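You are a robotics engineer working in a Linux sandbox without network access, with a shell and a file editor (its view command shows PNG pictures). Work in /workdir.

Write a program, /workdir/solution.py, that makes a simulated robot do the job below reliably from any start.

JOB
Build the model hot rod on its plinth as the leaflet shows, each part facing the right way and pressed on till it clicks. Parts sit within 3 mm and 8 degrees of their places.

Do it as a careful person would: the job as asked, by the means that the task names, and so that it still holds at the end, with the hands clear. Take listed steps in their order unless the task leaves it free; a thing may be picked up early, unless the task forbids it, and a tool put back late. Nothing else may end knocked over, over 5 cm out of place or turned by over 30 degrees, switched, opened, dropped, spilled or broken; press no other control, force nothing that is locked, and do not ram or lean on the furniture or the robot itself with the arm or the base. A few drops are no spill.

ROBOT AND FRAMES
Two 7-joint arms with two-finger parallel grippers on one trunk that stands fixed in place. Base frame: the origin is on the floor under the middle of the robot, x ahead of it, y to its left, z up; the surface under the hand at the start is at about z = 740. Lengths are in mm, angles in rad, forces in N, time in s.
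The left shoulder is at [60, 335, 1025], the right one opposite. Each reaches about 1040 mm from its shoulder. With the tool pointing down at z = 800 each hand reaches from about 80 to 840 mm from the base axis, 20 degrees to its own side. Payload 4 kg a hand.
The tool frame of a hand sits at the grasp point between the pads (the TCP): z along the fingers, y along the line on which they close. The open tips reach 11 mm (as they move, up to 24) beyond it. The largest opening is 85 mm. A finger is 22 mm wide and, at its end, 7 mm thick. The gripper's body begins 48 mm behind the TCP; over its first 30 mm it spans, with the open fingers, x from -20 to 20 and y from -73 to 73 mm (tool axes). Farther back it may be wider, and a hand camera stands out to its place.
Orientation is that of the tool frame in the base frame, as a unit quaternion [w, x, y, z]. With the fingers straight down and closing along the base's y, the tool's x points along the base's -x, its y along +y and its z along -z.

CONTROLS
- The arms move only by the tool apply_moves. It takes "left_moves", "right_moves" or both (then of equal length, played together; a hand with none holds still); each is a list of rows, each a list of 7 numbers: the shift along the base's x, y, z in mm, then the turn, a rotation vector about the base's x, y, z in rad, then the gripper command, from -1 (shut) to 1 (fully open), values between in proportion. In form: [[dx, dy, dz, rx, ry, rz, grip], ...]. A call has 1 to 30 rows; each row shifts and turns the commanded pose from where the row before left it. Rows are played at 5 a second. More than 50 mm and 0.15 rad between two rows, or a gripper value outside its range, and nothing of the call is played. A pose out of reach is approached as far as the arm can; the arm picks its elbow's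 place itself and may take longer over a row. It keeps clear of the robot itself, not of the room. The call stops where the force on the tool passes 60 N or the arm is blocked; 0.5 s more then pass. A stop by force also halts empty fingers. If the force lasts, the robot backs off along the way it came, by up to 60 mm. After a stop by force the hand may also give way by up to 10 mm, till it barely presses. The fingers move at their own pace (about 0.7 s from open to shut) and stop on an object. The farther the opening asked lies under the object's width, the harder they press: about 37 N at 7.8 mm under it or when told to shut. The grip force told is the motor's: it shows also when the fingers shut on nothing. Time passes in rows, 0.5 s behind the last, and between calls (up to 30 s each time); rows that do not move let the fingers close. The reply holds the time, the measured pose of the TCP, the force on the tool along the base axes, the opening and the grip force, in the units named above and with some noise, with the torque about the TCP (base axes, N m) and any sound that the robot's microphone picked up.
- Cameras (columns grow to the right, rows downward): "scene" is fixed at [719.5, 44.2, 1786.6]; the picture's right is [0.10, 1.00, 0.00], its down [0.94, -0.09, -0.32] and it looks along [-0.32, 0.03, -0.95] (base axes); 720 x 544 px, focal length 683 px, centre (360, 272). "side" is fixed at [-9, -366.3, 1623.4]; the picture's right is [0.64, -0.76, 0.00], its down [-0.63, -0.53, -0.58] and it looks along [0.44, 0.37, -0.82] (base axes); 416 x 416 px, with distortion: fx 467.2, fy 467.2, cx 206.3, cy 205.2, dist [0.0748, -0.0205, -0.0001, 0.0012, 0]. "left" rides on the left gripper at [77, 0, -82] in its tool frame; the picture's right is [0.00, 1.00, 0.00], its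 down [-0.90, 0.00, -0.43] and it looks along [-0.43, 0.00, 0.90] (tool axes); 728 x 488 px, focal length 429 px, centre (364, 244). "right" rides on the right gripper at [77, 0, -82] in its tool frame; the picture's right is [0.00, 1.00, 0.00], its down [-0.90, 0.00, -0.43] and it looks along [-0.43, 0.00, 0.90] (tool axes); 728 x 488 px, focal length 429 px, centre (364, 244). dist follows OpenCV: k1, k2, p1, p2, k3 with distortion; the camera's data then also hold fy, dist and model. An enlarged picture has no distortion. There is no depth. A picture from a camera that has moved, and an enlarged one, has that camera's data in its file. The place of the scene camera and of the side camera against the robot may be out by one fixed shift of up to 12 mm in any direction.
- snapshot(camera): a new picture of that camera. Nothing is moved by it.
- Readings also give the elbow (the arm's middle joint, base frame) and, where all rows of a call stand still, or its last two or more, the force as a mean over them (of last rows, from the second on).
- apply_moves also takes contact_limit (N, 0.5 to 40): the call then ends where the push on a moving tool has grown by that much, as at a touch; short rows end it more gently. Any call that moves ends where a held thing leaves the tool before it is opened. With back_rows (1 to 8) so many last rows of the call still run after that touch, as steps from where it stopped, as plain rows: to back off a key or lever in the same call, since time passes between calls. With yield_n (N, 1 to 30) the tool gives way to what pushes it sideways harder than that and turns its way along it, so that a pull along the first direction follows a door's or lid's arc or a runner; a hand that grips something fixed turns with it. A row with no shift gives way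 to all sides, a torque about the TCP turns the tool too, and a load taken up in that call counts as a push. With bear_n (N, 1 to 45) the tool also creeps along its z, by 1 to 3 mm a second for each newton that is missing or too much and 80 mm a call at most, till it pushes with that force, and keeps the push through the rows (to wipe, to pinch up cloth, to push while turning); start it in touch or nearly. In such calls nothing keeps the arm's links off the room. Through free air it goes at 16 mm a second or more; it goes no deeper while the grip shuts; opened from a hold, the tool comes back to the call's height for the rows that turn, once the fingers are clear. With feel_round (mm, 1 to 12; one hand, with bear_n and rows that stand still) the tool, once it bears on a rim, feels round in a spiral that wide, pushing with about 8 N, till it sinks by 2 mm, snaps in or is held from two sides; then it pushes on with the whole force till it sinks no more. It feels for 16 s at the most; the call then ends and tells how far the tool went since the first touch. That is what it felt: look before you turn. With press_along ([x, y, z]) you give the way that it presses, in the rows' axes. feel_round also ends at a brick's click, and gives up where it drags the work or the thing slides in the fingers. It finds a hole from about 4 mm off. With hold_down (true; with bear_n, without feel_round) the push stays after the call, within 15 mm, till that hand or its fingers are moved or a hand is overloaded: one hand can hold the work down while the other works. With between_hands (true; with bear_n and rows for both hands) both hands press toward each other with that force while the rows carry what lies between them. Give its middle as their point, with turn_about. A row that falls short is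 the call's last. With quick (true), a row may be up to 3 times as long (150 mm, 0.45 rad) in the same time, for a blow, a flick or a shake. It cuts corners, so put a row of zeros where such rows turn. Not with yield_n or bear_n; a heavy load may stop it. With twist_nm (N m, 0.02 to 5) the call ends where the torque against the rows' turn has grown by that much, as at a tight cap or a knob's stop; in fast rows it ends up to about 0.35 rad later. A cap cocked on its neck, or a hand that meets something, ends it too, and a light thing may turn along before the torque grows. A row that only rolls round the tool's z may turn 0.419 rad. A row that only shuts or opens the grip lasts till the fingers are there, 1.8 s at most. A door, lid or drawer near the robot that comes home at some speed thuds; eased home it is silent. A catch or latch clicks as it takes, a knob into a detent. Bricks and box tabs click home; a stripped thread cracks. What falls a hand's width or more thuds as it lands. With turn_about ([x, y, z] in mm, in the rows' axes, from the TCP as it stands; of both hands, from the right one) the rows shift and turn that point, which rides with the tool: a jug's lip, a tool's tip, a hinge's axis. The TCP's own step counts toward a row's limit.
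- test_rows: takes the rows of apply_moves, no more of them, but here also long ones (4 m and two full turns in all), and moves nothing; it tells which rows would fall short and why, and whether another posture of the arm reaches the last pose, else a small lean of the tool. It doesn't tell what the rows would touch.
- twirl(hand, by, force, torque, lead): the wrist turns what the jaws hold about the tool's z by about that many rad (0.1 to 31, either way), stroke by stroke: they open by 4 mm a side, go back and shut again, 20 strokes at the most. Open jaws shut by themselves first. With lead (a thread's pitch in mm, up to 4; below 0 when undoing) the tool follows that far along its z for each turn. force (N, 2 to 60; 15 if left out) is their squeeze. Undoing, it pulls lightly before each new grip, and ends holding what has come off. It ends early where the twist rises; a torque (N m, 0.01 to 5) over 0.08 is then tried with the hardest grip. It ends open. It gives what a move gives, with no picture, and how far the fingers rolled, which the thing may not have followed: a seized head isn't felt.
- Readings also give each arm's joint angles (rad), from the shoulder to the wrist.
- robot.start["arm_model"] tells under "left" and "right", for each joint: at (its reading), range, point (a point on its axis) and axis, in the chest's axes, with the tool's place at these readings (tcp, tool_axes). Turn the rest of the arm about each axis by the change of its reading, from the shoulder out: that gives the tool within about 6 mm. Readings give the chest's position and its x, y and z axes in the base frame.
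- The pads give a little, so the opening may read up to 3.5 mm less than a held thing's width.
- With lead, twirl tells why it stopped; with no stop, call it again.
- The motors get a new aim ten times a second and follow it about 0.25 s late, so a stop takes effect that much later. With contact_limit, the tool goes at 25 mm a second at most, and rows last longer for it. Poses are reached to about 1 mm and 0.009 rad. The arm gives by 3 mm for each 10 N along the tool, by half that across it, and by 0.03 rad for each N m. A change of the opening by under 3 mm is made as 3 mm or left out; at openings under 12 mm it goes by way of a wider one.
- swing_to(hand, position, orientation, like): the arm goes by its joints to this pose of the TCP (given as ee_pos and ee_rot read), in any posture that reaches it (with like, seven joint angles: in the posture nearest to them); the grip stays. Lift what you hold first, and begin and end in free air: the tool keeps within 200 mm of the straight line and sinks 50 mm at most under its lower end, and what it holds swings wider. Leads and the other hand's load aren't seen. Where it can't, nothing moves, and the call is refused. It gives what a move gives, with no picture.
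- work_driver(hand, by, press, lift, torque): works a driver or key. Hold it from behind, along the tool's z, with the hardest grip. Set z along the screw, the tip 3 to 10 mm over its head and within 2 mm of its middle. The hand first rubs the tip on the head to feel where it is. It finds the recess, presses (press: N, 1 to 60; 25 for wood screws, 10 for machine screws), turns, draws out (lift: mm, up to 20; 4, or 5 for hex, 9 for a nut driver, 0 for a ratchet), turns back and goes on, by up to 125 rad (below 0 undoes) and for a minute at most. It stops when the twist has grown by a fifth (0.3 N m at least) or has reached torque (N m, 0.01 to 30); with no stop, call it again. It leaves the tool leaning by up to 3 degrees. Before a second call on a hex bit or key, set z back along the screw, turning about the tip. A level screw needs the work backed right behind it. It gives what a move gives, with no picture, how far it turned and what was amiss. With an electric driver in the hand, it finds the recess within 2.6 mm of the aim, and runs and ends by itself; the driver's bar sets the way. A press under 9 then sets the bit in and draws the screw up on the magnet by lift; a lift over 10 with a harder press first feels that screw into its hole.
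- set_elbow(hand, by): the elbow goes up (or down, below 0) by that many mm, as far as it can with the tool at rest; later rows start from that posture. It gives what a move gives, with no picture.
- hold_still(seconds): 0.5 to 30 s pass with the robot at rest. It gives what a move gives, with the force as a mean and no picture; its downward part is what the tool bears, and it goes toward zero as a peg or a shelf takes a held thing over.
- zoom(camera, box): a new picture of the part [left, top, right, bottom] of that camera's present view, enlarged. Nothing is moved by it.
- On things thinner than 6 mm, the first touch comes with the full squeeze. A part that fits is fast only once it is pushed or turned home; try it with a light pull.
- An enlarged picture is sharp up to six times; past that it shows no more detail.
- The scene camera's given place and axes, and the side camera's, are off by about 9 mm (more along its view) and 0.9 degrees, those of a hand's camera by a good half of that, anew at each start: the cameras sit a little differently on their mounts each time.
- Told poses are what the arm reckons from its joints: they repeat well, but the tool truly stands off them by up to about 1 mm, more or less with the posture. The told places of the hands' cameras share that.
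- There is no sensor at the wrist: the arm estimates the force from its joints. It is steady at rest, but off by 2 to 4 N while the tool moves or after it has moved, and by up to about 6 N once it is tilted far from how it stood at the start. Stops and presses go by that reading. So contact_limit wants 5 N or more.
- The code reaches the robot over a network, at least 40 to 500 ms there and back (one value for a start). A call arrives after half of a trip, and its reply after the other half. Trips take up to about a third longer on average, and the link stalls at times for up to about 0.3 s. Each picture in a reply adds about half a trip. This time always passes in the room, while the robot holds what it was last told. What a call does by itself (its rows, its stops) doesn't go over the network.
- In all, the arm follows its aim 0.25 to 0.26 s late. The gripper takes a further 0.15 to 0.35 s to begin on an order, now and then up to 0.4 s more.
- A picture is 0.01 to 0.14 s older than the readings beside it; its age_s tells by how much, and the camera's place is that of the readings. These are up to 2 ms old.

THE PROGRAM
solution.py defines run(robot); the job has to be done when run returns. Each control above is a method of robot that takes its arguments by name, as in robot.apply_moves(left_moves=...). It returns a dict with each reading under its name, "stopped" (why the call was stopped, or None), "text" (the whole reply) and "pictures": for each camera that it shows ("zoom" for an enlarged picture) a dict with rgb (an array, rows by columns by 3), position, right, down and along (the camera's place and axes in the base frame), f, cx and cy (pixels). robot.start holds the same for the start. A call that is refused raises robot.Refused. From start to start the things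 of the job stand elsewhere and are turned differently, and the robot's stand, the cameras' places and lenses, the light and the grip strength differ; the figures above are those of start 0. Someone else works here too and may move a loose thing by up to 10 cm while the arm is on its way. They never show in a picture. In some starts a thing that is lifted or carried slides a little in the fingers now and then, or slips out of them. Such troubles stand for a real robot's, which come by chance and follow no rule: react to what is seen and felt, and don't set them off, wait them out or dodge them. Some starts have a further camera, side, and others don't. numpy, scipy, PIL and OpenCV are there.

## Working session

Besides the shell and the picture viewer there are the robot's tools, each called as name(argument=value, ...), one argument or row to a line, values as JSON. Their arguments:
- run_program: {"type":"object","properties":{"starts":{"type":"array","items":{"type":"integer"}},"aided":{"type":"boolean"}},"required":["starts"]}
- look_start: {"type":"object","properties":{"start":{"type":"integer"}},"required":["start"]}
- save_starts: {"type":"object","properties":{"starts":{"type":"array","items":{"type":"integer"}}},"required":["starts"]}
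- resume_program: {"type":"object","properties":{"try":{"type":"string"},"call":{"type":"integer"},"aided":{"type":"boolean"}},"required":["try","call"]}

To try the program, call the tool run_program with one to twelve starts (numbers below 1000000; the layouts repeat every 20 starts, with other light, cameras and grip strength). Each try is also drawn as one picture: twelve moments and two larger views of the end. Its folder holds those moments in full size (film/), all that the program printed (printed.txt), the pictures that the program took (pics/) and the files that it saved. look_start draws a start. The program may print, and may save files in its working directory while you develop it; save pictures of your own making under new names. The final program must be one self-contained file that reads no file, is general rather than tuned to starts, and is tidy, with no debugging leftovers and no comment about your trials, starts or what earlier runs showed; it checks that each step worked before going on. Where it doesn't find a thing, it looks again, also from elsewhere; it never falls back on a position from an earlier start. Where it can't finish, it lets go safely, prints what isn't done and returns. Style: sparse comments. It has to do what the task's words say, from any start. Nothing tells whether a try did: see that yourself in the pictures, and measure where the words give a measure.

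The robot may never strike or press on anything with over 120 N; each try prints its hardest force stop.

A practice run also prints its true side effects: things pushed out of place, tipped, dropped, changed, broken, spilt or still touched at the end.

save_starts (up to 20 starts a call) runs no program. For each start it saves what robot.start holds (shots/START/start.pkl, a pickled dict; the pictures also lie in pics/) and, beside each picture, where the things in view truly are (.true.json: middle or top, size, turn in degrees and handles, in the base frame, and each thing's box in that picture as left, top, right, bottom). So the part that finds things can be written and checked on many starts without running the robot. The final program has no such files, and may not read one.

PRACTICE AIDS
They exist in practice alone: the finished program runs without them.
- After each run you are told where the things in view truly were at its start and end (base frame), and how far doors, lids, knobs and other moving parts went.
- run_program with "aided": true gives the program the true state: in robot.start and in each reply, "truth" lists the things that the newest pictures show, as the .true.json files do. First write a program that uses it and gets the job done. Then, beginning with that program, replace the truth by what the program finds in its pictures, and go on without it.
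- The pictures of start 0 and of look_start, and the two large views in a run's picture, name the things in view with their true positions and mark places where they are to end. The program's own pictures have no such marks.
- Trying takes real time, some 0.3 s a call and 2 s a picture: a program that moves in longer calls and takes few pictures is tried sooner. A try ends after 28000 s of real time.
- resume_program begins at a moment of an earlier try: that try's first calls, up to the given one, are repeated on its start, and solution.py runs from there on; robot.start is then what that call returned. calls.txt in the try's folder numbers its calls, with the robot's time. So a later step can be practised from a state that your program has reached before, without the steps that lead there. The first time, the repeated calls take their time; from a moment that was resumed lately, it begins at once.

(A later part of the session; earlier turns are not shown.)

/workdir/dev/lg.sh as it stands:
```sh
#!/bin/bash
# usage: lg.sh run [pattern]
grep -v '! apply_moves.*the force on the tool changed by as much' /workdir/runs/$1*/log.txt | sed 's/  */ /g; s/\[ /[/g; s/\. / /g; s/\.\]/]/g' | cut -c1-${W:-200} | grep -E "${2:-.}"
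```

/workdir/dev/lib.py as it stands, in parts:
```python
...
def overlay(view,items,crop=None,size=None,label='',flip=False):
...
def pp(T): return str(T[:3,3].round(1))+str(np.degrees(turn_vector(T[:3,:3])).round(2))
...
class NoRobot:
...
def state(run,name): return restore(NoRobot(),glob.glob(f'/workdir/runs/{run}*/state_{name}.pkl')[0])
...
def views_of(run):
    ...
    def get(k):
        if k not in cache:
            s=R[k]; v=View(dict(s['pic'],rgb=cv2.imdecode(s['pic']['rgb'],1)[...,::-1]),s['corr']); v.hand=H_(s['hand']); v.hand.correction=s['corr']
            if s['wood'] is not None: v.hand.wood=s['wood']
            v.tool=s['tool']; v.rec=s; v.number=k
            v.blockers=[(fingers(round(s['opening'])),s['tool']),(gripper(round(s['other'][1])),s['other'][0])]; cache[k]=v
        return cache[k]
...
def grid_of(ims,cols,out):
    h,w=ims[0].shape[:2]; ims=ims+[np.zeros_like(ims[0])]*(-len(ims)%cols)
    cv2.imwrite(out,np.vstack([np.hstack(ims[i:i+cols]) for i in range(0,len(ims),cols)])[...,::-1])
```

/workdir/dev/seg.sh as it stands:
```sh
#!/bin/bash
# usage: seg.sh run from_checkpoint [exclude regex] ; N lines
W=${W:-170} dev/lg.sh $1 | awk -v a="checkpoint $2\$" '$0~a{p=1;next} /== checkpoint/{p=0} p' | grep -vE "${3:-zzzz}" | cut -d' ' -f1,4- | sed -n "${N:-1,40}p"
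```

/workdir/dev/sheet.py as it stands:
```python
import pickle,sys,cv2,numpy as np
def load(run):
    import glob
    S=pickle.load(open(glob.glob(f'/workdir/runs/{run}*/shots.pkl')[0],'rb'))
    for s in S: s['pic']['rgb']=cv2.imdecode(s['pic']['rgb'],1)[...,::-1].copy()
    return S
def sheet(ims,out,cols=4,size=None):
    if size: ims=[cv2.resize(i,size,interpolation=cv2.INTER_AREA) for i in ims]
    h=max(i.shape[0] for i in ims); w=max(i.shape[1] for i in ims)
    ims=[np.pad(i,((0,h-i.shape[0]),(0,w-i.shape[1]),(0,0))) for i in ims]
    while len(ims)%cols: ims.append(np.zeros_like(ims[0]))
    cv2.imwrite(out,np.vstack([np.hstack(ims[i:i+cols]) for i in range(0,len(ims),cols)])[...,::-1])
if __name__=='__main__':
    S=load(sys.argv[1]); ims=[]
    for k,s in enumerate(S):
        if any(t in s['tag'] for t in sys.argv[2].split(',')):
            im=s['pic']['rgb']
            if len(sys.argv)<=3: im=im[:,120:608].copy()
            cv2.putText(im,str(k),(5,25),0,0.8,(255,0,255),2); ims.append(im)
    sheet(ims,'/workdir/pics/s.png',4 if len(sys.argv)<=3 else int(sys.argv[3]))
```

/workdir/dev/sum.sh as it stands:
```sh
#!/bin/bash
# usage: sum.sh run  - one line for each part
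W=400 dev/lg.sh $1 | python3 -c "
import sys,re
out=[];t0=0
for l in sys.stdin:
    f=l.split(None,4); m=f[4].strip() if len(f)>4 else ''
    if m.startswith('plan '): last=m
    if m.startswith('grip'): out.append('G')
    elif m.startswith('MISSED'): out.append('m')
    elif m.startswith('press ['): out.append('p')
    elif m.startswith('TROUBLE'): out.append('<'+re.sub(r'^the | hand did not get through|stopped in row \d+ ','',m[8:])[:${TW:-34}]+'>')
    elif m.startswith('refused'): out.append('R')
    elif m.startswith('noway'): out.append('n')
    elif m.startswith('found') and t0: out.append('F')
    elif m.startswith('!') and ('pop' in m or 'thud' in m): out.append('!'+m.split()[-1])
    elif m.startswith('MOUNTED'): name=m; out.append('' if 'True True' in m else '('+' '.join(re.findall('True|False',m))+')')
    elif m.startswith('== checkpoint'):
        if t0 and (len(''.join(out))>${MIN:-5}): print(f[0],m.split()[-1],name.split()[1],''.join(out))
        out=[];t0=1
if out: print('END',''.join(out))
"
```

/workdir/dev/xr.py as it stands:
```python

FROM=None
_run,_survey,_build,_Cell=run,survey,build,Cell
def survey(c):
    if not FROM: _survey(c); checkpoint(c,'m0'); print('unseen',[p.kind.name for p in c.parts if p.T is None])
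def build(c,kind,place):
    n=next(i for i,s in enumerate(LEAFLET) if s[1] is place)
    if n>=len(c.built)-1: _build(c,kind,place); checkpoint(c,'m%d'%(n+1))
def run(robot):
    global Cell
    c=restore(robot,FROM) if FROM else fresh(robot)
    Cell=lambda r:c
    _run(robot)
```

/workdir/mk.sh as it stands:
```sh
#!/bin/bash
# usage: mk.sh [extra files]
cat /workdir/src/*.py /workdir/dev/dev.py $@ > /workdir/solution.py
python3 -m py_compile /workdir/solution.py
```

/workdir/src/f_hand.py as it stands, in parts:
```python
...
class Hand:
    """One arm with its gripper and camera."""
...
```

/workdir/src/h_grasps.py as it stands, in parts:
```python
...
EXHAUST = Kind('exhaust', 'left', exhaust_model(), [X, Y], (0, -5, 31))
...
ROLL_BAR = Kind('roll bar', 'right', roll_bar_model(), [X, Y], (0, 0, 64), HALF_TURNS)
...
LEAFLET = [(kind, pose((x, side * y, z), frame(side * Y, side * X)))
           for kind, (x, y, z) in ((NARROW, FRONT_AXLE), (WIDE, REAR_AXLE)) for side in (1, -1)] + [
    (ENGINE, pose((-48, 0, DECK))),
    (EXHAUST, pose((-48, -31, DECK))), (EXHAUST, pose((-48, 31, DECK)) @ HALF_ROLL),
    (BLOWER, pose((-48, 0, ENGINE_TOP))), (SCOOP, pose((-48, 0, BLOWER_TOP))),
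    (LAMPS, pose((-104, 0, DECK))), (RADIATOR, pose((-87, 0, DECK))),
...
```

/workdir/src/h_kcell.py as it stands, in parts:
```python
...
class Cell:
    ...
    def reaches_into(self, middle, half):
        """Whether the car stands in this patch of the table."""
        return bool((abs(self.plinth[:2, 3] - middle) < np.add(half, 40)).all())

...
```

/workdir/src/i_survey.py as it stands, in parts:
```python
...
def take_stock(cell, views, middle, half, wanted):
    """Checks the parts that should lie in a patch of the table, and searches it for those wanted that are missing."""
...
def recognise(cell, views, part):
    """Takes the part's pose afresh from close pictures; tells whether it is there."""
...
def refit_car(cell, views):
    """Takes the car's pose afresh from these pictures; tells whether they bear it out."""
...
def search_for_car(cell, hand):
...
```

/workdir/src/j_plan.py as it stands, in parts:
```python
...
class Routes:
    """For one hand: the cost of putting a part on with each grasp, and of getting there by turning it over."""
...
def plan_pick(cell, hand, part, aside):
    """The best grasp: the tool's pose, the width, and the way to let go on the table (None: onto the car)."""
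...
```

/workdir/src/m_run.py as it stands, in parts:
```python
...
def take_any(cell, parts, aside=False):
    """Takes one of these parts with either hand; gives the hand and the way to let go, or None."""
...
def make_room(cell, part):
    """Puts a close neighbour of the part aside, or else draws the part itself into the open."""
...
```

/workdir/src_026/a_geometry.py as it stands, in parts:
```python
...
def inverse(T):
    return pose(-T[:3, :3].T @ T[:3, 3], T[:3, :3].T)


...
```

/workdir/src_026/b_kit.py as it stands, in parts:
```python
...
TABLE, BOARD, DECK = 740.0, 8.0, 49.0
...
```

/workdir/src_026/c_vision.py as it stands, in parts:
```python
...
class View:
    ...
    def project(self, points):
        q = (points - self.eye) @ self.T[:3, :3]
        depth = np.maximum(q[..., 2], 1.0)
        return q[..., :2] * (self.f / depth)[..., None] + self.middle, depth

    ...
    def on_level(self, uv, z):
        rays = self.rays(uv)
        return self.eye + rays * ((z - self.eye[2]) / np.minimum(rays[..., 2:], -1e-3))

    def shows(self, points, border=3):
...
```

```bash
cd /workdir; cat > /tmp/t12.py <<'E'
import sys; sys.path.insert(0,'/workdir/dev')
from lib import *
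# roll bar on the car
c=state('026_start6','m17'); get,R,F=views_of('026_start6')
part=c.parts[0]; part.T=None; part.last_seen=np.array([420.,-60,900])
for rng in ((303,307),(307,311),(311,315),(315,319)):
    views=[get(k) for k in range(*rng)]; c.plinth=views[0].rec['plinth']
    mid=np.mean([v.on_level(v.size/2,TABLE+15) for v in views],0)[:2]
    t=time.time(); print(rng,mid,[v.hand.name for v in views]); take_stock(c,views,mid,(150,150),lambda p:True); print('  ',time.time()-t, part.T is not None)
    if part.T is not None: break
if part.T is not None:
    for h in c.hands.values():
        try:
            part.routes=Routes(c,h,part,LEAFLET[-1][1]); plan_pick(c,h,part,False)
        except NoWay as e: print(h.name,e)
# hemmed exhaust
c=state('026_start4','m6'); part=next(p for p in c.parts if p.kind is EXHAUST); print(pp(part.T))
class Stop(Exception): pass
def fake(*a,**k): raise Stop()
Hand.park=lambda s:None; Hand.set_opening=fake; Hand.travel=fake
for f in (lambda:take_any(c,[part]),lambda:make_room(c,part)):
    t=time.time()
    try: print(f())
    except Stop: print('went on')
    except NoWay as e: print('noway',e)
    print(time.time()-t)
E
python3 /tmp/t12.py 2>&1 | cut -c1-200 | grep -v '^ *\['
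```

```text
(303, 307) [ 439.54 -255.16] ['right', 'right', 'right', 'right']
   6.698255777359009 False
(307, 311) [ 378.45 -207.44] ['right', 'right', 'right', 'right']
   6.467776298522949 False
(311, 315) [365.75  95.22] ['right', 'right', 'right', 'left']
   4.829639911651611 False
(315, 319) [421.41 145.83] ['left', 'left', 'left', 'right']
   5.819105386734009 False
noway no way to take the exhaust
noway no way to take the exhaust
None
2.6625263690948486
press plan 0.0 0.74 0.07
drag exhaust [-30.   0.   0.]
went on
0.27162885665893555
```

```bash
cd /workdir; cat > /tmp/t12.py <<'E'
import sys; sys.path.insert(0,'/workdir/dev')
from lib import *
c=state('026_start6','m17'); get,R,F=views_of('026_start6')
part=c.parts[0]; part.T=None; part.last_seen=np.array([420.,-60,900]); p=np.array([[408.,-70,810]])
print([(k,int(get(k).shows(p,30)[0])) for k in range(302,322)])
ims=[]
for rng in ((302,306),(306,310),(310,314),(314,318)):
    views=[get(k) for k in range(*rng)]; c.plinth=views[0].rec['plinth']; part.T=None
    mid=np.mean([v.on_level(v.size/2,TABLE+15) for v in views],0)[:2]
    print(rng,mid,c.reaches_into(mid,90),refit_car(c,views))
    take_stock(c,views,mid,(150,150),lambda p:True); print('  ',part.T is not None)
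    v=views[1]; uv,d=v.project(p); s=150/(110*v.f/d[0])
    im=overlay(v,[(c.car,c.plinth)]+([(ROLL_BAR.shape,part.T)] if part.T is not None else [])) if 0 else v.rgb
    ims.append(cv2.warpAffine(im,np.array([[s,0,150-uv[0,0]*s],[0,s,150-uv[0,1]*s]]),(300,300)))
    if part.T is not None:
      for h in c.hands.values():
        try:
            part.routes=Routes(c,h,part,LEAFLET[-1][1]); plan_pick(c,h,part,False)
        except NoWay as e: print(h.name,e)
grid_of(ims,4,'pics/a.png')
E
python3 /tmp/t12.py 2>&1 | cut -c1-200 | grep -v '^ *\['
```

```text
car 0.16 [np.float64(0.15944442956013483), np.float64(0.1394302490330147), np.float64(0.11084345546798224)] [-1.   -1.07 -0.16] [ 0.04  0.04 -0.28]
(302, 306) [ 470.95 -251.28] False False
   False
car 0.16 [np.float64(0.1597470368313685), np.float64(0.12895152221571893), np.float64(0.09597681061753105)] [-0.49 -0.28 -0.06] [0.03 0.01 0.67]
(306, 310) [ 371.31 -274.15] False False
   False
car 0.15 [np.float64(0.15431491811862416), np.float64(0.12880464826544785), np.float64(0.10004798156430483)] [-1.09 -0.24 -0.07] [0.05 0.07 0.7 ]
(310, 314) [349.44   9.76] True False
   False
car 0.16 [np.float64(0.1634711384374078), np.float64(0.13567499498208618), np.float64(0.11074059713637482)] [ 0.11  1.76 -0.02] [0.06 0.06 0.28]
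(314, 318) [397.77 323.32] False False
   False
```

View /workdir/pics/a.png

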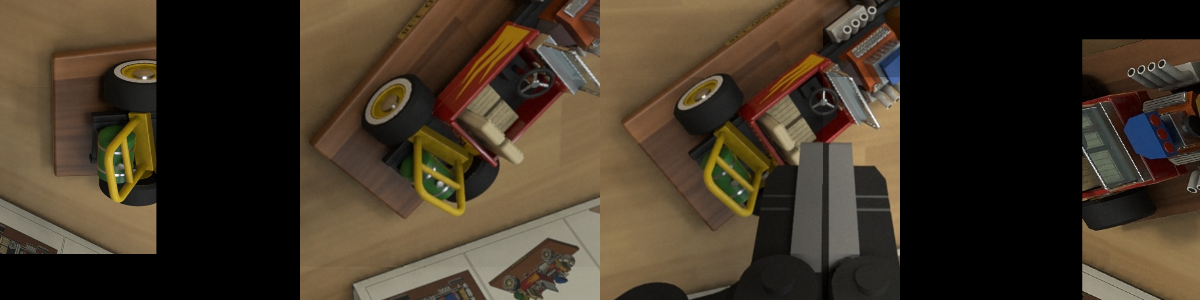

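```bash
cd /workdir; cat > /tmp/t12.py <<'E'
import sys; sys.path.insert(0,'/workdir/dev')
from lib import *
c=state('026_start6','m17'); get,R,F=views_of('026_start6')
part=c.parts[0]; part.T=None; part.last_seen=np.array([420.,-60,900])
views=[get(k) for k in range(310,314)]; c.plinth=views[0].rec['plinth']
look_over=lambda *a,**k: views
search_for_car(c,None); print(pp(c.plinth),pp(views[0].rec['plinth']))
for rng in ((306,310),(310,314)):
    views=[get(k) for k in range(*rng)]; part.T=None
    t=time.time(); take_stock(c,views,np.array([380.,-40]),(150,150),lambda p:True); print('  ',part.T is not None,time.time()-t)
    if part.T is not None:
      print(pp(inverse(c.plinth)@part.T), recognise(c,views,part))
      for h in c.hands.values():
        try:
            part.routes=Routes(c,h,part,LEAFLET[-1][1]); plan_pick(c,h,part,False)
        except NoWay as e: print(h.name,e)
E
python3 /tmp/t12.py 2>&1 | sed 's/np.float64//g' | cut -c1-200 | grep -v '^ *\[ '
```

```text
Traceback (most recent call last):
  File "/tmp/t12.py", line 7, in <module>
    search_for_car(c,None); print(pp(c.plinth),pp(views[0].rec['plinth']))
    ~~~~~~~~~~~~~~^^^^^^^^
  File "/workdir/src/i_survey.py", line 172, in search_for_car
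    views = look_over(hand, cell.plinth[:3, 3] + 30 * Z, 230, 470, count=3)
  File "/workdir/src/i_survey.py", line 65, in look_over
    hand.other.park()
    ^^^^^^^^^^
AttributeError: 'NoneType' object has no attribute 'other'
```

```bash
cd /workdir; sed -i 's/^look_over=lambda/import lib; lib.look_over=lambda/' /tmp/t12.py; python3 /tmp/t12.py 2>&1 | sed 's/np.float64//g' | cut -c1-200 | grep -v '^ *\[ '
```

```text
[372.8  -4.7 740.4][ -0.02  -0.01 -57.6 ] [364.3  21.5 740.3][ -0.03  -0.06 -45.04]
found roll bar [[ -0.61  -0.74   0.27 405.68]
   True 4.428991079330444
examine roll bar 0.83 ((0.0014407178371004248), (0.00011514940171779005)) [234, 234, 39, 5, -21]
[73.1 -7.5 54.4][ -48.94    7.88 -161.5 ] True
left no way to take the roll bar
plan roll bar right 5.75 up [ 0.54 -0.14  0.83] tilt 33.95 w 44.93 room 4.4738426 None
   False 10.265300035476685
```

```bash
cd /workdir; ./mk.sh dev/xr.py; rm -rf src_030; cp -r src src_030
```

```text
(no output)
```

run_program(
  starts=[10,11,12,13,14,15,16,17],
)

```text
start 10: the program ran to its end; ended at 2562 s after 1393 calls; force stops 0; side effects: none; picture: runs/030_start10/film.png
truly, at the start (base frame, mm): chassis plinth middle [449.0, 15.0, 767.0], turned 15.0 degrees; narrow wheel middle [301.0, 325.0, 768.0], turned -92.0 degrees; narrow wheel middle [297.0, 235.0, 768.0], turned -92.0 degrees; wide wheel middle [311.0, -208.0, 773.0], turned -90.0 degrees; wide wheel middle [311.0, -298.0, 773.0], turned -90.0 degrees; engine block middle [389.0, 183.0, 766.0], turned 149.0 degrees; ribbed blower middle [534.0, 158.0, 758.0], turned 16.0 degrees; air scoop middle [610.0, 355.0, 747.0], turned 76.0 degrees; radiator middle [565.0, 216.0, 754.0], turned 66.0 degrees; headlamp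 bar middle [440.0, 272.0, 754.0], turned 75.0 degrees; exhaust stack middle [444.0, 318.0, 755.0], turned -9.0 degrees; exhaust stack middle [350.0, 335.0, 747.0], turned -16.0 degrees; car body middle [414.0, -207.0, 766.0], turned 8.0 degrees; bucket seat middle [395.0, -363.0, 759.0], turned 98.0 degrees; bucket seat middle [518.0, -404.0, 759.0], turned -158.0 degrees; steering column middle [401.0, -447.0, 748.0], turned 174.0 degrees
truly, at the end (base frame, mm): chassis plinth middle [449.0, 15.0, 767.0], turned 15.0 degrees; narrow wheel middle [375.0, -48.0, 777.0], turned 15.0 degrees; narrow wheel middle [354.0, 33.0, 777.0], turned 15.0 degrees; wide wheel middle [534.0, -9.0, 782.0], turned 15.0 degrees; wide wheel middle [512.0, 77.0, 782.0], turned 15.0 degrees; engine block middle [406.0, 4.0, 806.0], turned 14.0 degrees; ribbed blower middle [398.0, 2.0, 828.0], turned 14.0 degrees; air scoop middle [402.0, 2.0, 842.0], turned 14.0 degrees; radiator middle [365.0, -7.0, 811.0], turned 15.0 degrees; headlamp bar middle [349.0, -11.0, 800.0], turned 14.0 degrees; exhaust stack middle [394.0, 35.0, 805.0], turned 14.0 degrees; exhaust stack middle [411.0, -30.0, 805.0], turned -165.0 degrees; car body middle [475.0, 21.0, 807.0], turned 15.0 degrees; bucket seat middle [493.0, 13.0, 819.0], turned 15.0 degrees; bucket seat middle [487.0, 38.0, 819.0], turned 14.0 degrees; steering column middle [466.0, 6.0, 819.0], turned 13.0 degrees
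unseen []
The hot rod is built.

start 11: the program ran to its end; ended at 2780 s after 1621 calls; force stops 0; side effects: none; picture: runs/030_start11/film.png
truly, at the start (base frame, mm): chassis plinth middle [470.0, 70.0, 767.0], turned -90.0 degrees; narrow wheel middle [302.0, 369.0, 768.0], turned -98.0 degrees; narrow wheel middle [290.0, 280.0, 768.0], turned -98.0 degrees; wide wheel middle [285.0, -121.0, 773.0], turned -86.0 degrees; wide wheel middle [291.0, -211.0, 773.0], turned -86.0 degrees; engine block middle [399.0, 275.0, 766.0], turned 55.0 degrees; ribbed blower middle [436.0, 394.0, 758.0], turned -83.0 degrees; air scoop middle [427.0, 466.0, 757.0], turned 90.0 degrees; radiator middle [513.0, 324.0, 754.0], turned 38.0 degrees; headlamp bar middle [365.0, 370.0, 746.0], turned -4.0 degrees; exhaust stack middle [490.0, 435.0, 755.0], turned -10.0 degrees; exhaust stack middle [550.0, 414.0, 765.0], turned -92.0 degrees; car body middle [406.0, -238.0, 766.0], turned 7.0 degrees; bucket seat middle [493.0, -350.0, 755.0], turned -126.0 degrees; bucket seat middle [402.0, -322.0, 759.0], turned 108.0 degrees; steering column middle [454.0, -302.0, 758.0], turned -109.0 degrees
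truly, at the end (base frame, mm): chassis plinth middle [463.0, 71.0, 767.0], turned -89.0 degrees; narrow wheel middle [420.0, 158.0, 777.0], turned -89.0 degrees; narrow wheel middle [504.0, 159.0, 777.0], turned -89.0 degrees; wide wheel middle [420.0, -6.0, 782.0], turned -89.0 degrees; wide wheel middle [508.0, -5.0, 782.0], turned -89.0 degrees; engine block middle [463.0, 116.0, 806.0], turned -89.0 degrees; ribbed blower middle [462.0, 124.0, 828.0], turned -89.0 degrees; air scoop middle [463.0, 120.0, 842.0], turned -89.0 degrees; radiator middle [462.0, 158.0, 811.0], turned -89.0 degrees; headlamp bar middle [462.0, 175.0, 800.0], turned -90.0 degrees; exhaust stack middle [429.0, 119.0, 805.0], turned 91.0 degrees; exhaust stack middle [496.0, 119.0, 805.0], turned -89.0 degrees; car body middle [463.0, 45.0, 807.0], turned -89.0 degrees; bucket seat middle [451.0, 29.0, 819.0], turned -89.0 degrees; bucket seat middle [476.0, 29.0, 819.0], turned -89.0 degrees; steering column middle [451.0, 57.0, 819.0], turned -90.0 degrees
unseen []
The hot rod is built.

start 12: the program ran to its end; ended at 2688 s after 1325 calls; force stops 0; side effects: none; picture: runs/030_start12/film.png
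truly, at the start (base frame, mm): chassis plinth middle [495.0, 28.0, 767.0], turned -30.0 degrees; narrow wheel middle [343.0, 306.0, 768.0], turned -90.0 degrees; narrow wheel middle [343.0, 216.0, 768.0], turned -90.0 degrees; wide wheel middle [338.0, -167.0, 773.0], turned -92.0 degrees; wide wheel middle [336.0, -257.0, 773.0], turned -92.0 degrees; engine block middle [441.0, 288.0, 766.0], turned 163.0 degrees; ribbed blower middle [526.0, 324.0, 758.0], turned 161.0 degrees; air scoop middle [510.0, 443.0, 752.0], turned -53.0 degrees; radiator middle [556.0, 187.0, 754.0], turned -101.0 degrees; headlamp bar middle [527.0, 264.0, 754.0], turned 137.0 degrees; exhaust stack middle [544.0, 384.0, 755.0], turned -172.0 degrees; exhaust stack middle [595.0, 384.0, 755.0], turned 77.0 degrees; car body middle [443.0, -209.0, 766.0], turned -67.0 degrees; bucket seat middle [438.0, -366.0, 759.0], turned 38.0 degrees; bucket seat middle [564.0, -339.0, 759.0], turned -177.0 degrees; steering column middle [491.0, -430.0, 750.0], turned 121.0 degrees
truly, at the end (base frame, mm): chassis plinth middle [495.0, 28.0, 767.0], turned -30.0 degrees; narrow wheel middle [397.0, 35.0, 777.0], turned -30.0 degrees; narrow wheel middle [439.0, 108.0, 777.0], turned -30.0 degrees; wide wheel middle [539.0, -48.0, 782.0], turned -30.0 degrees; wide wheel middle [583.0, 29.0, 782.0], turned -30.0 degrees; engine block middle [456.0, 50.0, 806.0], turned -30.0 degrees; ribbed blower middle [449.0, 54.0, 828.0], turned -30.0 degrees; air scoop middle [452.0, 52.0, 842.0], turned -30.0 degrees; radiator middle [419.0, 71.0, 811.0], turned -30.0 degrees; headlamp bar middle [404.0, 80.0, 800.0], turned -30.0 degrees; exhaust stack middle [470.0, 81.0, 805.0], turned -29.0 degrees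; exhaust stack middle [436.0, 23.0, 805.0], turned 150.0 degrees; car body middle [517.0, 15.0, 807.0], turned -30.0 degrees; bucket seat middle [525.0, -3.0, 819.0], turned -29.0 degrees; bucket seat middle [538.0, 18.0, 819.0], turned -29.0 degrees; steering column middle [500.0, 11.0, 819.0], turned -29.0 degrees
unseen []
The hot rod is built.

start 13: the program ran to its end; ended at 2498 s after 1526 calls; force stops 0; side effects: none; picture: runs/030_start13/film.png
truly, at the start (base frame, mm): chassis plinth middle [435.0, 79.0, 767.0], turned 169.0 degrees; narrow wheel middle [299.0, 366.0, 768.0], turned -84.0 degrees; narrow wheel middle [308.0, 277.0, 768.0], turned -84.0 degrees; wide wheel middle [289.0, -129.0, 773.0], turned -92.0 degrees; wide wheel middle [286.0, -219.0, 773.0], turned -92.0 degrees; engine block middle [566.0, 359.0, 766.0], turned 166.0 degrees; ribbed blower middle [358.0, 332.0, 750.0], turned 96.0 degrees; air scoop middle [411.0, 468.0, 757.0], turned 13.0 degrees; radiator middle [446.0, 376.0, 754.0], turned 93.0 degrees; headlamp bar middle [493.0, 352.0, 754.0], turned 24.0 degrees; exhaust stack middle [355.0, 408.0, 749.0], turned -154.0 degrees; exhaust stack middle [543.0, 415.0, 765.0], turned -90.0 degrees; car body middle [429.0, -142.0, 766.0], turned -90.0 degrees; bucket seat middle [457.0, -266.0, 759.0], turned -81.0 degrees; bucket seat middle [415.0, -336.0, 759.0], turned 72.0 degrees; steering column middle [530.0, -307.0, 758.0], turned -117.0 degrees
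truly, at the end (base frame, mm): chassis plinth middle [437.0, 78.0, 767.0], turned 169.0 degrees; narrow wheel middle [515.0, 20.0, 777.0], turned -11.0 degrees; narrow wheel middle [532.0, 102.0, 777.0], turned -11.0 degrees; wide wheel middle [371.0, 136.0, 782.0], turned 169.0 degrees; wide wheel middle [354.0, 50.0, 782.0], turned 169.0 degrees; engine block middle [481.0, 70.0, 806.0], turned 169.0 degrees; ribbed blower middle [489.0, 68.0, 828.0], turned 169.0 degrees; air scoop middle [485.0, 69.0, 842.0], turned 170.0 degrees; radiator middle [523.0, 61.0, 811.0], turned 169.0 degrees; headlamp bar middle [539.0, 58.0, 800.0], turned 170.0 degrees; exhaust stack middle [478.0, 36.0, 805.0], turned 169.0 degrees; exhaust stack middle [491.0, 102.0, 805.0], turned -11.0 degrees; car body middle [412.0, 83.0, 807.0], turned 169.0 degrees; bucket seat middle [394.0, 74.0, 819.0], turned 168.0 degrees; bucket seat middle [398.0, 99.0, 819.0], turned 169.0 degrees; steering column middle [426.0, 93.0, 819.0], turned 169.0 degrees
unseen []
The hot rod is built.

start 14: the program ran to its end; ended at 2478 s after 1536 calls; force stops 0; side effects: none; picture: runs/030_start14/film.png
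truly, at the start (base frame, mm): chassis plinth middle [425.0, 12.0, 767.0], turned -64.0 degrees; narrow wheel middle [299.0, 374.0, 768.0], turned -90.0 degrees; narrow wheel middle [300.0, 284.0, 768.0], turned -90.0 degrees; wide wheel middle [316.0, -214.0, 773.0], turned -88.0 degrees; wide wheel middle [320.0, -304.0, 773.0], turned -88.0 degrees; engine block middle [437.0, 214.0, 766.0], turned 172.0 degrees; ribbed blower middle [366.0, 347.0, 758.0], turned -30.0 degrees; air scoop middle [413.0, 411.0, 757.0], turned 95.0 degrees; radiator middle [476.0, 300.0, 754.0], turned 102.0 degrees; headlamp bar middle [568.0, 255.0, 750.0], turned -3.0 degrees; exhaust stack middle [485.0, 390.0, 755.0], turned -125.0 degrees; exhaust stack middle [533.0, 369.0, 765.0], turned -93.0 degrees; car body middle [430.0, -205.0, 766.0], turned -90.0 degrees; bucket seat middle [600.0, -391.0, 755.0], turned 97.0 degrees; bucket seat middle [446.0, -392.0, 759.0], turned 1.0 degrees; steering column middle [517.0, -356.0, 758.0], turned 45.0 degrees
truly, at the end (base frame, mm): chassis plinth middle [423.0, 14.0, 767.0], turned -63.0 degrees; narrow wheel middle [345.0, 73.0, 777.0], turned -63.0 degrees; narrow wheel middle [420.0, 112.0, 777.0], turned -63.0 degrees; wide wheel middle [418.0, -74.0, 782.0], turned -63.0 degrees; wide wheel middle [497.0, -33.0, 782.0], turned -63.0 degrees; engine block middle [402.0, 54.0, 806.0], turned -63.0 degrees; ribbed blower middle [399.0, 61.0, 828.0], turned -63.0 degrees; air scoop middle [400.0, 58.0, 842.0], turned -62.0 degrees; radiator middle [383.0, 91.0, 811.0], turned -63.0 degrees; headlamp bar middle [375.0, 106.0, 800.0], turned -62.0 degrees; exhaust stack middle [431.0, 72.0, 805.0], turned -63.0 degrees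; exhaust stack middle [371.0, 41.0, 805.0], turned 118.0 degrees; car body middle [435.0, -9.0, 807.0], turned -63.0 degrees; bucket seat middle [453.0, -18.0, 819.0], turned -63.0 degrees; bucket seat middle [431.0, -29.0, 819.0], turned -63.0 degrees; steering column middle [418.0, -4.0, 819.0], turned -64.0 degrees
unseen []
The hot rod is built.

start 15: the program ran to its end; ended at 1628 s after 1113 calls; force stops 0; side effects: none; picture: runs/030_start15/film.png
truly, at the start (base frame, mm): chassis plinth middle [420.0, 108.0, 767.0], turned 20.0 degrees; narrow wheel middle [303.0, 397.0, 768.0], turned -95.0 degrees; narrow wheel middle [296.0, 308.0, 768.0], turned -95.0 degrees; wide wheel middle [294.0, -58.0, 773.0], turned -94.0 degrees; wide wheel middle [287.0, -147.0, 773.0], turned -94.0 degrees; engine block middle [368.0, 349.0, 766.0], turned 66.0 degrees; ribbed blower middle [408.0, 427.0, 758.0], turned -82.0 degrees; air scoop middle [518.0, 529.0, 752.0], turned -110.0 degrees; radiator middle [451.0, 288.0, 754.0], turned 154.0 degrees; headlamp bar middle [528.0, 324.0, 754.0], turned -102.0 degrees; exhaust stack middle [497.0, 458.0, 755.0], turned 22.0 degrees; exhaust stack middle [343.0, 473.0, 747.0], turned -13.0 degrees; car body middle [424.0, -132.0, 766.0], turned 179.0 degrees; bucket seat middle [443.0, -229.0, 759.0], turned 73.0 degrees; bucket seat middle [487.0, -239.0, 759.0], turned -53.0 degrees; steering column middle [558.0, -254.0, 758.0], turned -2.0 degrees
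truly, at the end (base frame, mm): chassis plinth middle [420.0, 108.0, 767.0], turned 20.0 degrees; narrow wheel middle [409.0, 554.0, 760.0], turned -90.0 degrees; narrow wheel middle [323.0, 118.0, 777.0], turned 20.0 degrees; wide wheel middle [294.0, -58.0, 773.0], turned -94.0 degrees; wide wheel middle [287.0, -147.0, 773.0], turned -94.0 degrees; engine block middle [368.0, 349.0, 766.0], turned 66.0 degrees; ribbed blower middle [408.0, 427.0, 758.0], turned -82.0 degrees; air scoop middle [518.0, 529.0, 752.0], turned -110.0 degrees; radiator middle [451.0, 288.0, 754.0], turned 154.0 degrees; headlamp bar middle [528.0, 324.0, 754.0], turned -102.0 degrees; exhaust stack middle [497.0, 458.0, 755.0], turned 22.0 degrees; exhaust stack middle [343.0, 473.0, 747.0], turned -13.0 degrees; car body middle [424.0, -132.0, 766.0], turned 179.0 degrees; bucket seat middle [443.0, -229.0, 759.0], turned 73.0 degrees; bucket seat middle [487.0, -239.0, 759.0], turned -53.0 degrees; steering column middle [558.0, -254.0, 758.0], turned -2.0 degrees
unseen []
Not done, because the narrow wheel could not be put on. Still to go on: narrow wheel, wide wheel, wide wheel, engine block, exhaust, exhaust, blower, air scoop, headlamp bar, radiator, body, steering column, seat, seat, windscreen, tank, roll bar

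start 16: the program ran to its end; ended at 2381 s after 1523 calls; force stops 0; side effects: none; picture: runs/030_start16/film.png
truly, at the start (base frame, mm): chassis plinth middle [491.0, 149.0, 767.0], turned -159.0 degrees; narrow wheel middle [365.0, 408.0, 768.0], turned -100.0 degrees; narrow wheel middle [350.0, 319.0, 768.0], turned -100.0 degrees; wide wheel middle [358.0, -146.0, 773.0], turned -90.0 degrees; wide wheel middle [359.0, -236.0, 773.0], turned -90.0 degrees; engine block middle [586.0, 377.0, 766.0], turned 92.0 degrees; ribbed blower middle [601.0, 299.0, 758.0], turned 162.0 degrees; air scoop middle [561.0, 524.0, 757.0], turned -58.0 degrees; radiator middle [518.0, 308.0, 754.0], turned -146.0 degrees; headlamp bar middle [490.0, 432.0, 754.0], turned 170.0 degrees; exhaust stack middle [557.0, 472.0, 755.0], turned -97.0 degrees; exhaust stack middle [388.0, 478.0, 747.0], turned -29.0 degrees; car body middle [499.0, -17.0, 763.0], turned 89.0 degrees; bucket seat middle [496.0, -267.0, 759.0], turned 145.0 degrees; bucket seat middle [584.0, -271.0, 759.0], turned 6.0 degrees; steering column middle [649.0, -283.0, 748.0], turned -91.0 degrees
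truly, at the end (base frame, mm): chassis plinth middle [493.0, 148.0, 767.0], turned -160.0 degrees; narrow wheel middle [561.0, 218.0, 777.0], turned -160.0 degrees; narrow wheel middle [590.0, 139.0, 777.0], turned -160.0 degrees; wide wheel middle [406.0, 163.0, 782.0], turned -160.0 degrees; wide wheel middle [437.0, 80.0, 782.0], turned -160.0 degrees; engine block middle [535.0, 163.0, 806.0], turned -160.0 degrees; ribbed blower middle [542.0, 166.0, 828.0], turned -160.0 degrees; air scoop middle [539.0, 165.0, 842.0], turned -159.0 degrees; radiator middle [574.0, 178.0, 811.0], turned -160.0 degrees; headlamp bar middle [590.0, 184.0, 800.0], turned -160.0 degrees; exhaust stack middle [550.0, 133.0, 805.0], turned -160.0 degrees; exhaust stack middle [526.0, 196.0, 805.0], turned 21.0 degrees; car body middle [468.0, 139.0, 807.0], turned -160.0 degrees; bucket seat middle [458.0, 121.0, 819.0], turned -160.0 degrees; bucket seat middle [449.0, 145.0, 819.0], turned -160.0 degrees; steering column middle [476.0, 155.0, 819.0], turned -158.0 degrees
unseen []
The hot rod is built.

start 17: the program ran to its end; ended at 3623 s after 1995 calls; force stops 0; side effects: none; picture: runs/030_start17/film.png
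truly, at the start (base frame, mm): chassis plinth middle [524.0, 24.0, 767.0], turned -17.0 degrees; narrow wheel middle [408.0, 357.0, 768.0], turned -96.0 degrees; narrow wheel middle [400.0, 268.0, 768.0], turned -96.0 degrees; wide wheel middle [412.0, -178.0, 773.0], turned -102.0 degrees; wide wheel middle [393.0, -266.0, 773.0], turned -102.0 degrees; engine block middle [498.0, 212.0, 766.0], turned 1.0 degrees; ribbed blower middle [634.0, 297.0, 758.0], turned 51.0 degrees; air scoop middle [693.0, 435.0, 752.0], turned -175.0 degrees; radiator middle [679.0, 221.0, 753.0], turned 0.0 degrees; headlamp bar middle [590.0, 255.0, 754.0], turned 7.0 degrees; exhaust stack middle [585.0, 356.0, 755.0], turned -175.0 degrees; exhaust stack middle [643.0, 365.0, 765.0], turned -90.0 degrees; car body middle [557.0, -141.0, 765.0], turned -74.0 degrees; bucket seat middle [487.0, -326.0, 759.0], turned -35.0 degrees; bucket seat middle [444.0, -350.0, 755.0], turned -20.0 degrees; steering column middle [643.0, -394.0, 755.0], turned -115.0 degrees
truly, at the end (base frame, mm): chassis plinth middle [525.0, 26.0, 767.0], turned -17.0 degrees; narrow wheel middle [428.0, 12.0, 777.0], turned -17.0 degrees; narrow wheel middle [454.0, 92.0, 777.0], turned -17.0 degrees; wide wheel middle [584.0, -39.0, 782.0], turned -17.0 degrees; wide wheel middle [611.0, 45.0, 782.0], turned -17.0 degrees; engine block middle [482.0, 39.0, 806.0], turned -17.0 degrees; ribbed blower middle [475.0, 41.0, 828.0], turned -18.0 degrees; air scoop middle [478.0, 40.0, 842.0], turned -19.0 degrees; radiator middle [442.0, 52.0, 811.0], turned -18.0 degrees; headlamp bar middle [426.0, 57.0, 800.0], turned -17.0 degrees; exhaust stack middle [469.0, 8.0, 805.0], turned 163.0 degrees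; exhaust stack middle [489.0, 72.0, 805.0], turned -17.0 degrees; car body middle [550.0, 18.0, 807.0], turned -17.0 degrees; bucket seat middle [561.0, 1.0, 820.0], turned -17.0 degrees; bucket seat middle [569.0, 25.0, 819.0], turned -17.0 degrees; steering column middle [534.0, 10.0, 819.0], turned -17.0 degrees
unseen []
The hot rod is built.
```

```bash
cd /workdir; for s in 10 11 12 13 14 15 16 17; do echo "== $s"; dev/sum.sh 030_start$s | cut -c1-330; done; N=1,34 W=150 dev/seg.sh 030_start15 m1 'carry'
```

```text
== 10
777 m9 air GG<air scoop is not in the grip><air scoop is not where it was>FGGGp
== 11
701 m9 air Gmmmmmmmmmp
1023 m10 headlamp GGppmp<headlamp bar has turned in the gri>Gp<fingers have no room to put the he>Gp<headlamp bar has turned in the gri>Gpp
1277 m13 steering GG<steering column is not in the grip><steering column is not where it wa>FGmp
== 12
== 13
569 m7 exhaust RnGGGmmp
1388 m16 windscreen GGmmmmmmmmp
== 14
568 m7 exhaust G<exhaust is not where it was>FGGp
932 m10 headlamp GGmp<fingers have no room to put the he>Gmpp<headlamp bar has turned in the gri>Gpp
1176 m13 steering G<right: (right hand): the held thin>FGGmp
1308 m14 seat Gmmmmmmmmmp
== 15
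198 m1 narrow G<place of the narrow wheel is out o>Gp
END nG<no clear way for the right arm>nG<no clear way for the right arm>nG<no clear way for the right arm>nG<no clear way for the right arm>nG<no clear way for the right arm>nG<no clear way for the right arm>nG<no clear way for the right arm>nG<no clear way for the right arm>nG<no clear way for the right arm>nG<no clear way for 
== 16
799 m9 air Gmmmmmmmmmp
1518 m18 roll G!thud<right arm was stopped: stopped (ri>FGGp
== 17
1302 m10 headlamp GGGGGGGGGGmm<fingers have no room to put the he>G<headlamp bar is not to be made out>Gpm<fingers have no room to put the he>Gpp<headlamp bar is not to be made out>Gp<fingers have no room to put the he>Gpp
1590 m14 seat GGmmp(False True)<seat has not clicked on>(False True)
1713 m15 seat GGmpmmp
1823 m16 windscreen G!thud<right arm was stopped: stopped (ri>FGmp
200 v33 noway no way to take the narrow wheel
202 v33 plan narrow wheel left 12.14 up [1 0 0] tilt 7.69 w 39.90 room 12.00 None
209 v35 examine narrow wheel 0.99 (0.40 0.10) (315 315 315 315 298)
209 v35 plan narrow wheel left 11.88 up [1 0 0] tilt 7.66 w 39.90 room 12.00 None
214 v35 grip 39.20 39.90 38.50 [0.3 -2.1 0.7]
221 v36 hold [0.34 0.83 0.83 0.87] 1 [0.02 1.65 0.09] [0.01 0.47 -0.08]
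222 v37 car 0.54 (0.54) [-0.91 -0.06 0.14] [0.01 -0.02 0 ]
222 v37 press plan 6.27 8.68 45.82
223 v37 TROUBLE no clear way for the right arm
232 v38 hold [0.26 0.9 0.9 0.9 ] 1 [-0.81 0.36 -0.73] [0 -0.03 -0.1 ]
234 v38 fed 2.01 [0.04 0.3 2.01] [-1.2 -1.6 4.7]
238 v38 noway no way to take the narrow wheel
238 v38 plan narrow wheel left 7.87 up [1 0 0] tilt 0.00 w 39.90 room 12.00 None
245 v40 examine narrow wheel 1.09 (0.74 0.10) (378 378 377 339 338)
245 v40 plan narrow wheel left 7.76 up [1 0 -0] tilt 0.05 w 39.90 room 12.00 None
250 v40 grip 39.60 39.90 38.90 [-0.4 -1.9 -0.5]
258 v41 hold [0.27 0.64 0.66 0.79] 3 [0.95 1.14 -1.57] [-0.07 -0.06 -0.09]
259 v42 car 0.52 (0.52) [0.22 -0.32 -0.06] [-0.01 -0.06 -0.06]
259 v42 press plan 3.36 6.97 45.84
260 v42 TROUBLE no clear way for the right arm
269 v43 hold [0.25 0.88 0.88 0.88] 1 [-0.78 0.44 -0.67] [0 0 -0.1]
272 v43 fed 2.44 [-0.36 0.33 2.44] [-0.6 -1.3 8.3]
276 v43 noway no way to take the narrow wheel
276 v43 plan narrow wheel left 7.85 up [1 0 0] tilt 0.00 w 39.90 room 12.00 None
283 v45 examine narrow wheel 1.06 (2.57 0.10) (367 367 366 334 333)
283 v45 plan narrow wheel left 7.77 up [1 0 -0] tilt 0.01 w 39.90 room 12.00 None
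288 v45 grip 39.20 39.90 38.50 [-1.7 0.7 -0.8]
296 v46 hold [0.29 0.77 0.77 0.8 ] 1 [0.51 1.09 0.46] [-0 -0.01 0.31]
297 v47 car 0.52 (0.52) [-0.15 0.1 0.03] [0 0.02 -0.02]
297 v47 press plan 3.36 6.98 45.83
298 v47 TROUBLE no clear way for the right arm
307 v48 hold [0.25 0.88 0.88 0.88] 1 [-0.76 0.32 -0.65] [-0 -0.01 -0.02]
310 v48 fed 2.04 [-0.81 0.59 2.04] [0.2 -1.1 4.2]
314 v48 noway no way to take the narrow wheel
```

```bash
cd /workdir; N=1,60 W=130 dev/seg.sh 030_start11 m8 'carry|examine' | grep -vE 'MISSED' | cut -d' ' -f2- | head -36; N=1,70 W=130 dev/seg.sh 030_start14 m13 'carry|examine|MISSED' | grep -E 'fed|press|plan'| cut -d' ' -f2-
```

```text
v92 plan air scoop left 5.92 up [0 0 1] tilt 0.10 w 28.10 room 12.00 None
v94 plan air scoop left 5.81 up [-0 0 1] tilt 0.01 w 28.10 room 12.00 None
v94 grip 28.00 28.10 33.60 [-0.1 -0.3 1.6]
v95 hold [0.44 0.68 0.7 0.4 ] 1 [-0.64 -0.2 -0.49] [-0.01 0.03 0 ]
v96 car 0.55 (0.55) [0.13 -0.18 0.19] [0.03 -0.17 -0 ]
v97 hold [0.67 0.68 0.71 0.38] 0 [0 0 0] [0 0 0]
v98 car 0.61 (0.61) [0.15 0.18 -0.06] [-0.02 -0.05 -0.01]
v98 off [0 0] [-0.28 0.53 0.22] [0.3 2.2 2.3] tilt 0.14
v98 fed 4.22 [0.6 -0.5 4.2] [-1.6 0.5 14.3]
v99 hold [0.49 0.68 0.7 0.58] 1 [0.24 0.27 0.18] [0.07 -0.02 0 ]
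v100 car 0.61 (0.61) [0.07 -0.09 0.02] [-0 0.04 -0.01]
v100 off [1.4 0 ] [0.27 0.55 -0.48] [-0.9 -0.4 1.5] tilt 0.19
v100 fed 4.82 [-0 0.1 4.8] [-2.2 0.3 11.3]
v101 hold [0.27 0.68 0.68 0.33] 1 [-0.61 -0.61 -0.45] [0.03 0.07 -0.05]
v102 car 0.62 (0.62) [-0.38 -0.12 -0.07] [-0.01 0.03 0.01]
v102 off [-1.4 0 ] [0.18 0.23 -0.35] [-0.1 0.1 0.9] tilt 0.29
v102 fed 3.05 [0.8 -1.7 3 ] [-2.2 -0.5 12.5]
v103 hold [0.65 0.7 0.7 0.42] 1 [0.1 0.04 0.09] [0.12 -0 -0.02]
v104 car 0.61 (0.61) [0.36 0.23 0.17] [0.01 -0.06 -0.01]
v104 off [0 1.4] [0.43 0.16 0.28] [-2 -0.3 0.5] tilt 0.32
v104 fed 4.07 [0.6 0.3 4.1] [-3 0.5 10.1]
v105 hold [0.63 0.62 0.71 0.39] 2 [-0.03 -0.02 0.06] [1.4 -0.22 0.51]
v106 car 0.61 (0.61) [0.01 -0.31 -0.03] [-0 0.02 -0 ]
v106 off [0 -1.4] [-0.06 -0.13 -0.53] [-0.8 -0.3 0.9] tilt 1.66
v106 fed 4.57 [0.5 0.2 4.6] [-2.2 1.7 10.3]
v107 hold [0.52 0.67 0.68 0.42] 1 [0.19 -0.26 0.17] [0.04 0.01 0.03]
v108 car 0.60 (0.60) [-0.15 0.33 -0.1 ] [0.01 -0.03 -0.01]
v108 off [0 0] [0.56 0.37 -0.21] [-0.3 0 1.2] tilt 1.69
v108 fed 3.59 [0.2 -0.5 3.6] [-2.6 -1.9 13 ]
v109 hold [0.57 0.71 0.71 0.37] 1 [0.13 0.35 0.11] [0.09 -0.03 0.05]
v110 car 0.61 (0.61) [0.09 -0.05 0.05] [-0.01 0.02 0.01]
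v110 off [1.4 1.4] [-0.64 0.67 -0.75] [-2.4 0.3 1.2] tilt 1.79
v110 fed 3.95 [-0.2 1 4 ] [-5.4 2.5 13.1]
v111 hold [0.65 0.69 0.69 0.6 ] 1 [0.04 0.13 0.04] [0.06 0.03 0.02]
v112 car 0.61 (0.61) [0.19 -0.1 -0.07] [-0.01 0.03 -0 ]
v112 off [-1.4 -1.4] [-0.13 0.53 1 ] [-1.2 -0.9 1.9] tilt 1.85
v202 plan seat right 13.17 up [-0 1 0.01] tilt 66.97 w 8.50 room 12.00 None
v204 plan seat right 13.27 up [0 1 0] tilt 67.45 w 8.50 room 12.00 None
v208 fed 4.36 [0.5 0.6 4.4] [-3 -1.3 10.9]
v210 fed 3.90 [-1 0.3 3.9] [-6.4 -1.6 12.2]
v212 fed 2.96 [0.86 0.17 2.96] [-3.1 -2 9.6]
v214 fed 4.05 [-0.3 0.1 4.1] [-4.2 -0.9 8.2]
v216 fed 3.82 [0.8 -0.1 3.8] [-0.8 -4.4 11.8]
v218 fed 3.70 [0.9 -0.1 3.7] [-4 -2.1 13.9]
v220 fed 3.54 [-1.2 0.6 3.5] [-3.8 -1.3 8.6]
v222 fed 3.81 [0.4 -0.3 3.8] [-1.4 -2.5 8.1]
v224 fed 4.45 [-0.2 -0.3 4.4] [-4.3 -3.4 10 ]
v226 fed 0.80 [0.62 1.14 0.8 ] [-3.2 -0.8 4.2]
v226 press [8.8 11.1 15.2] [-5.2 -2.4 13.6] 8.00
```

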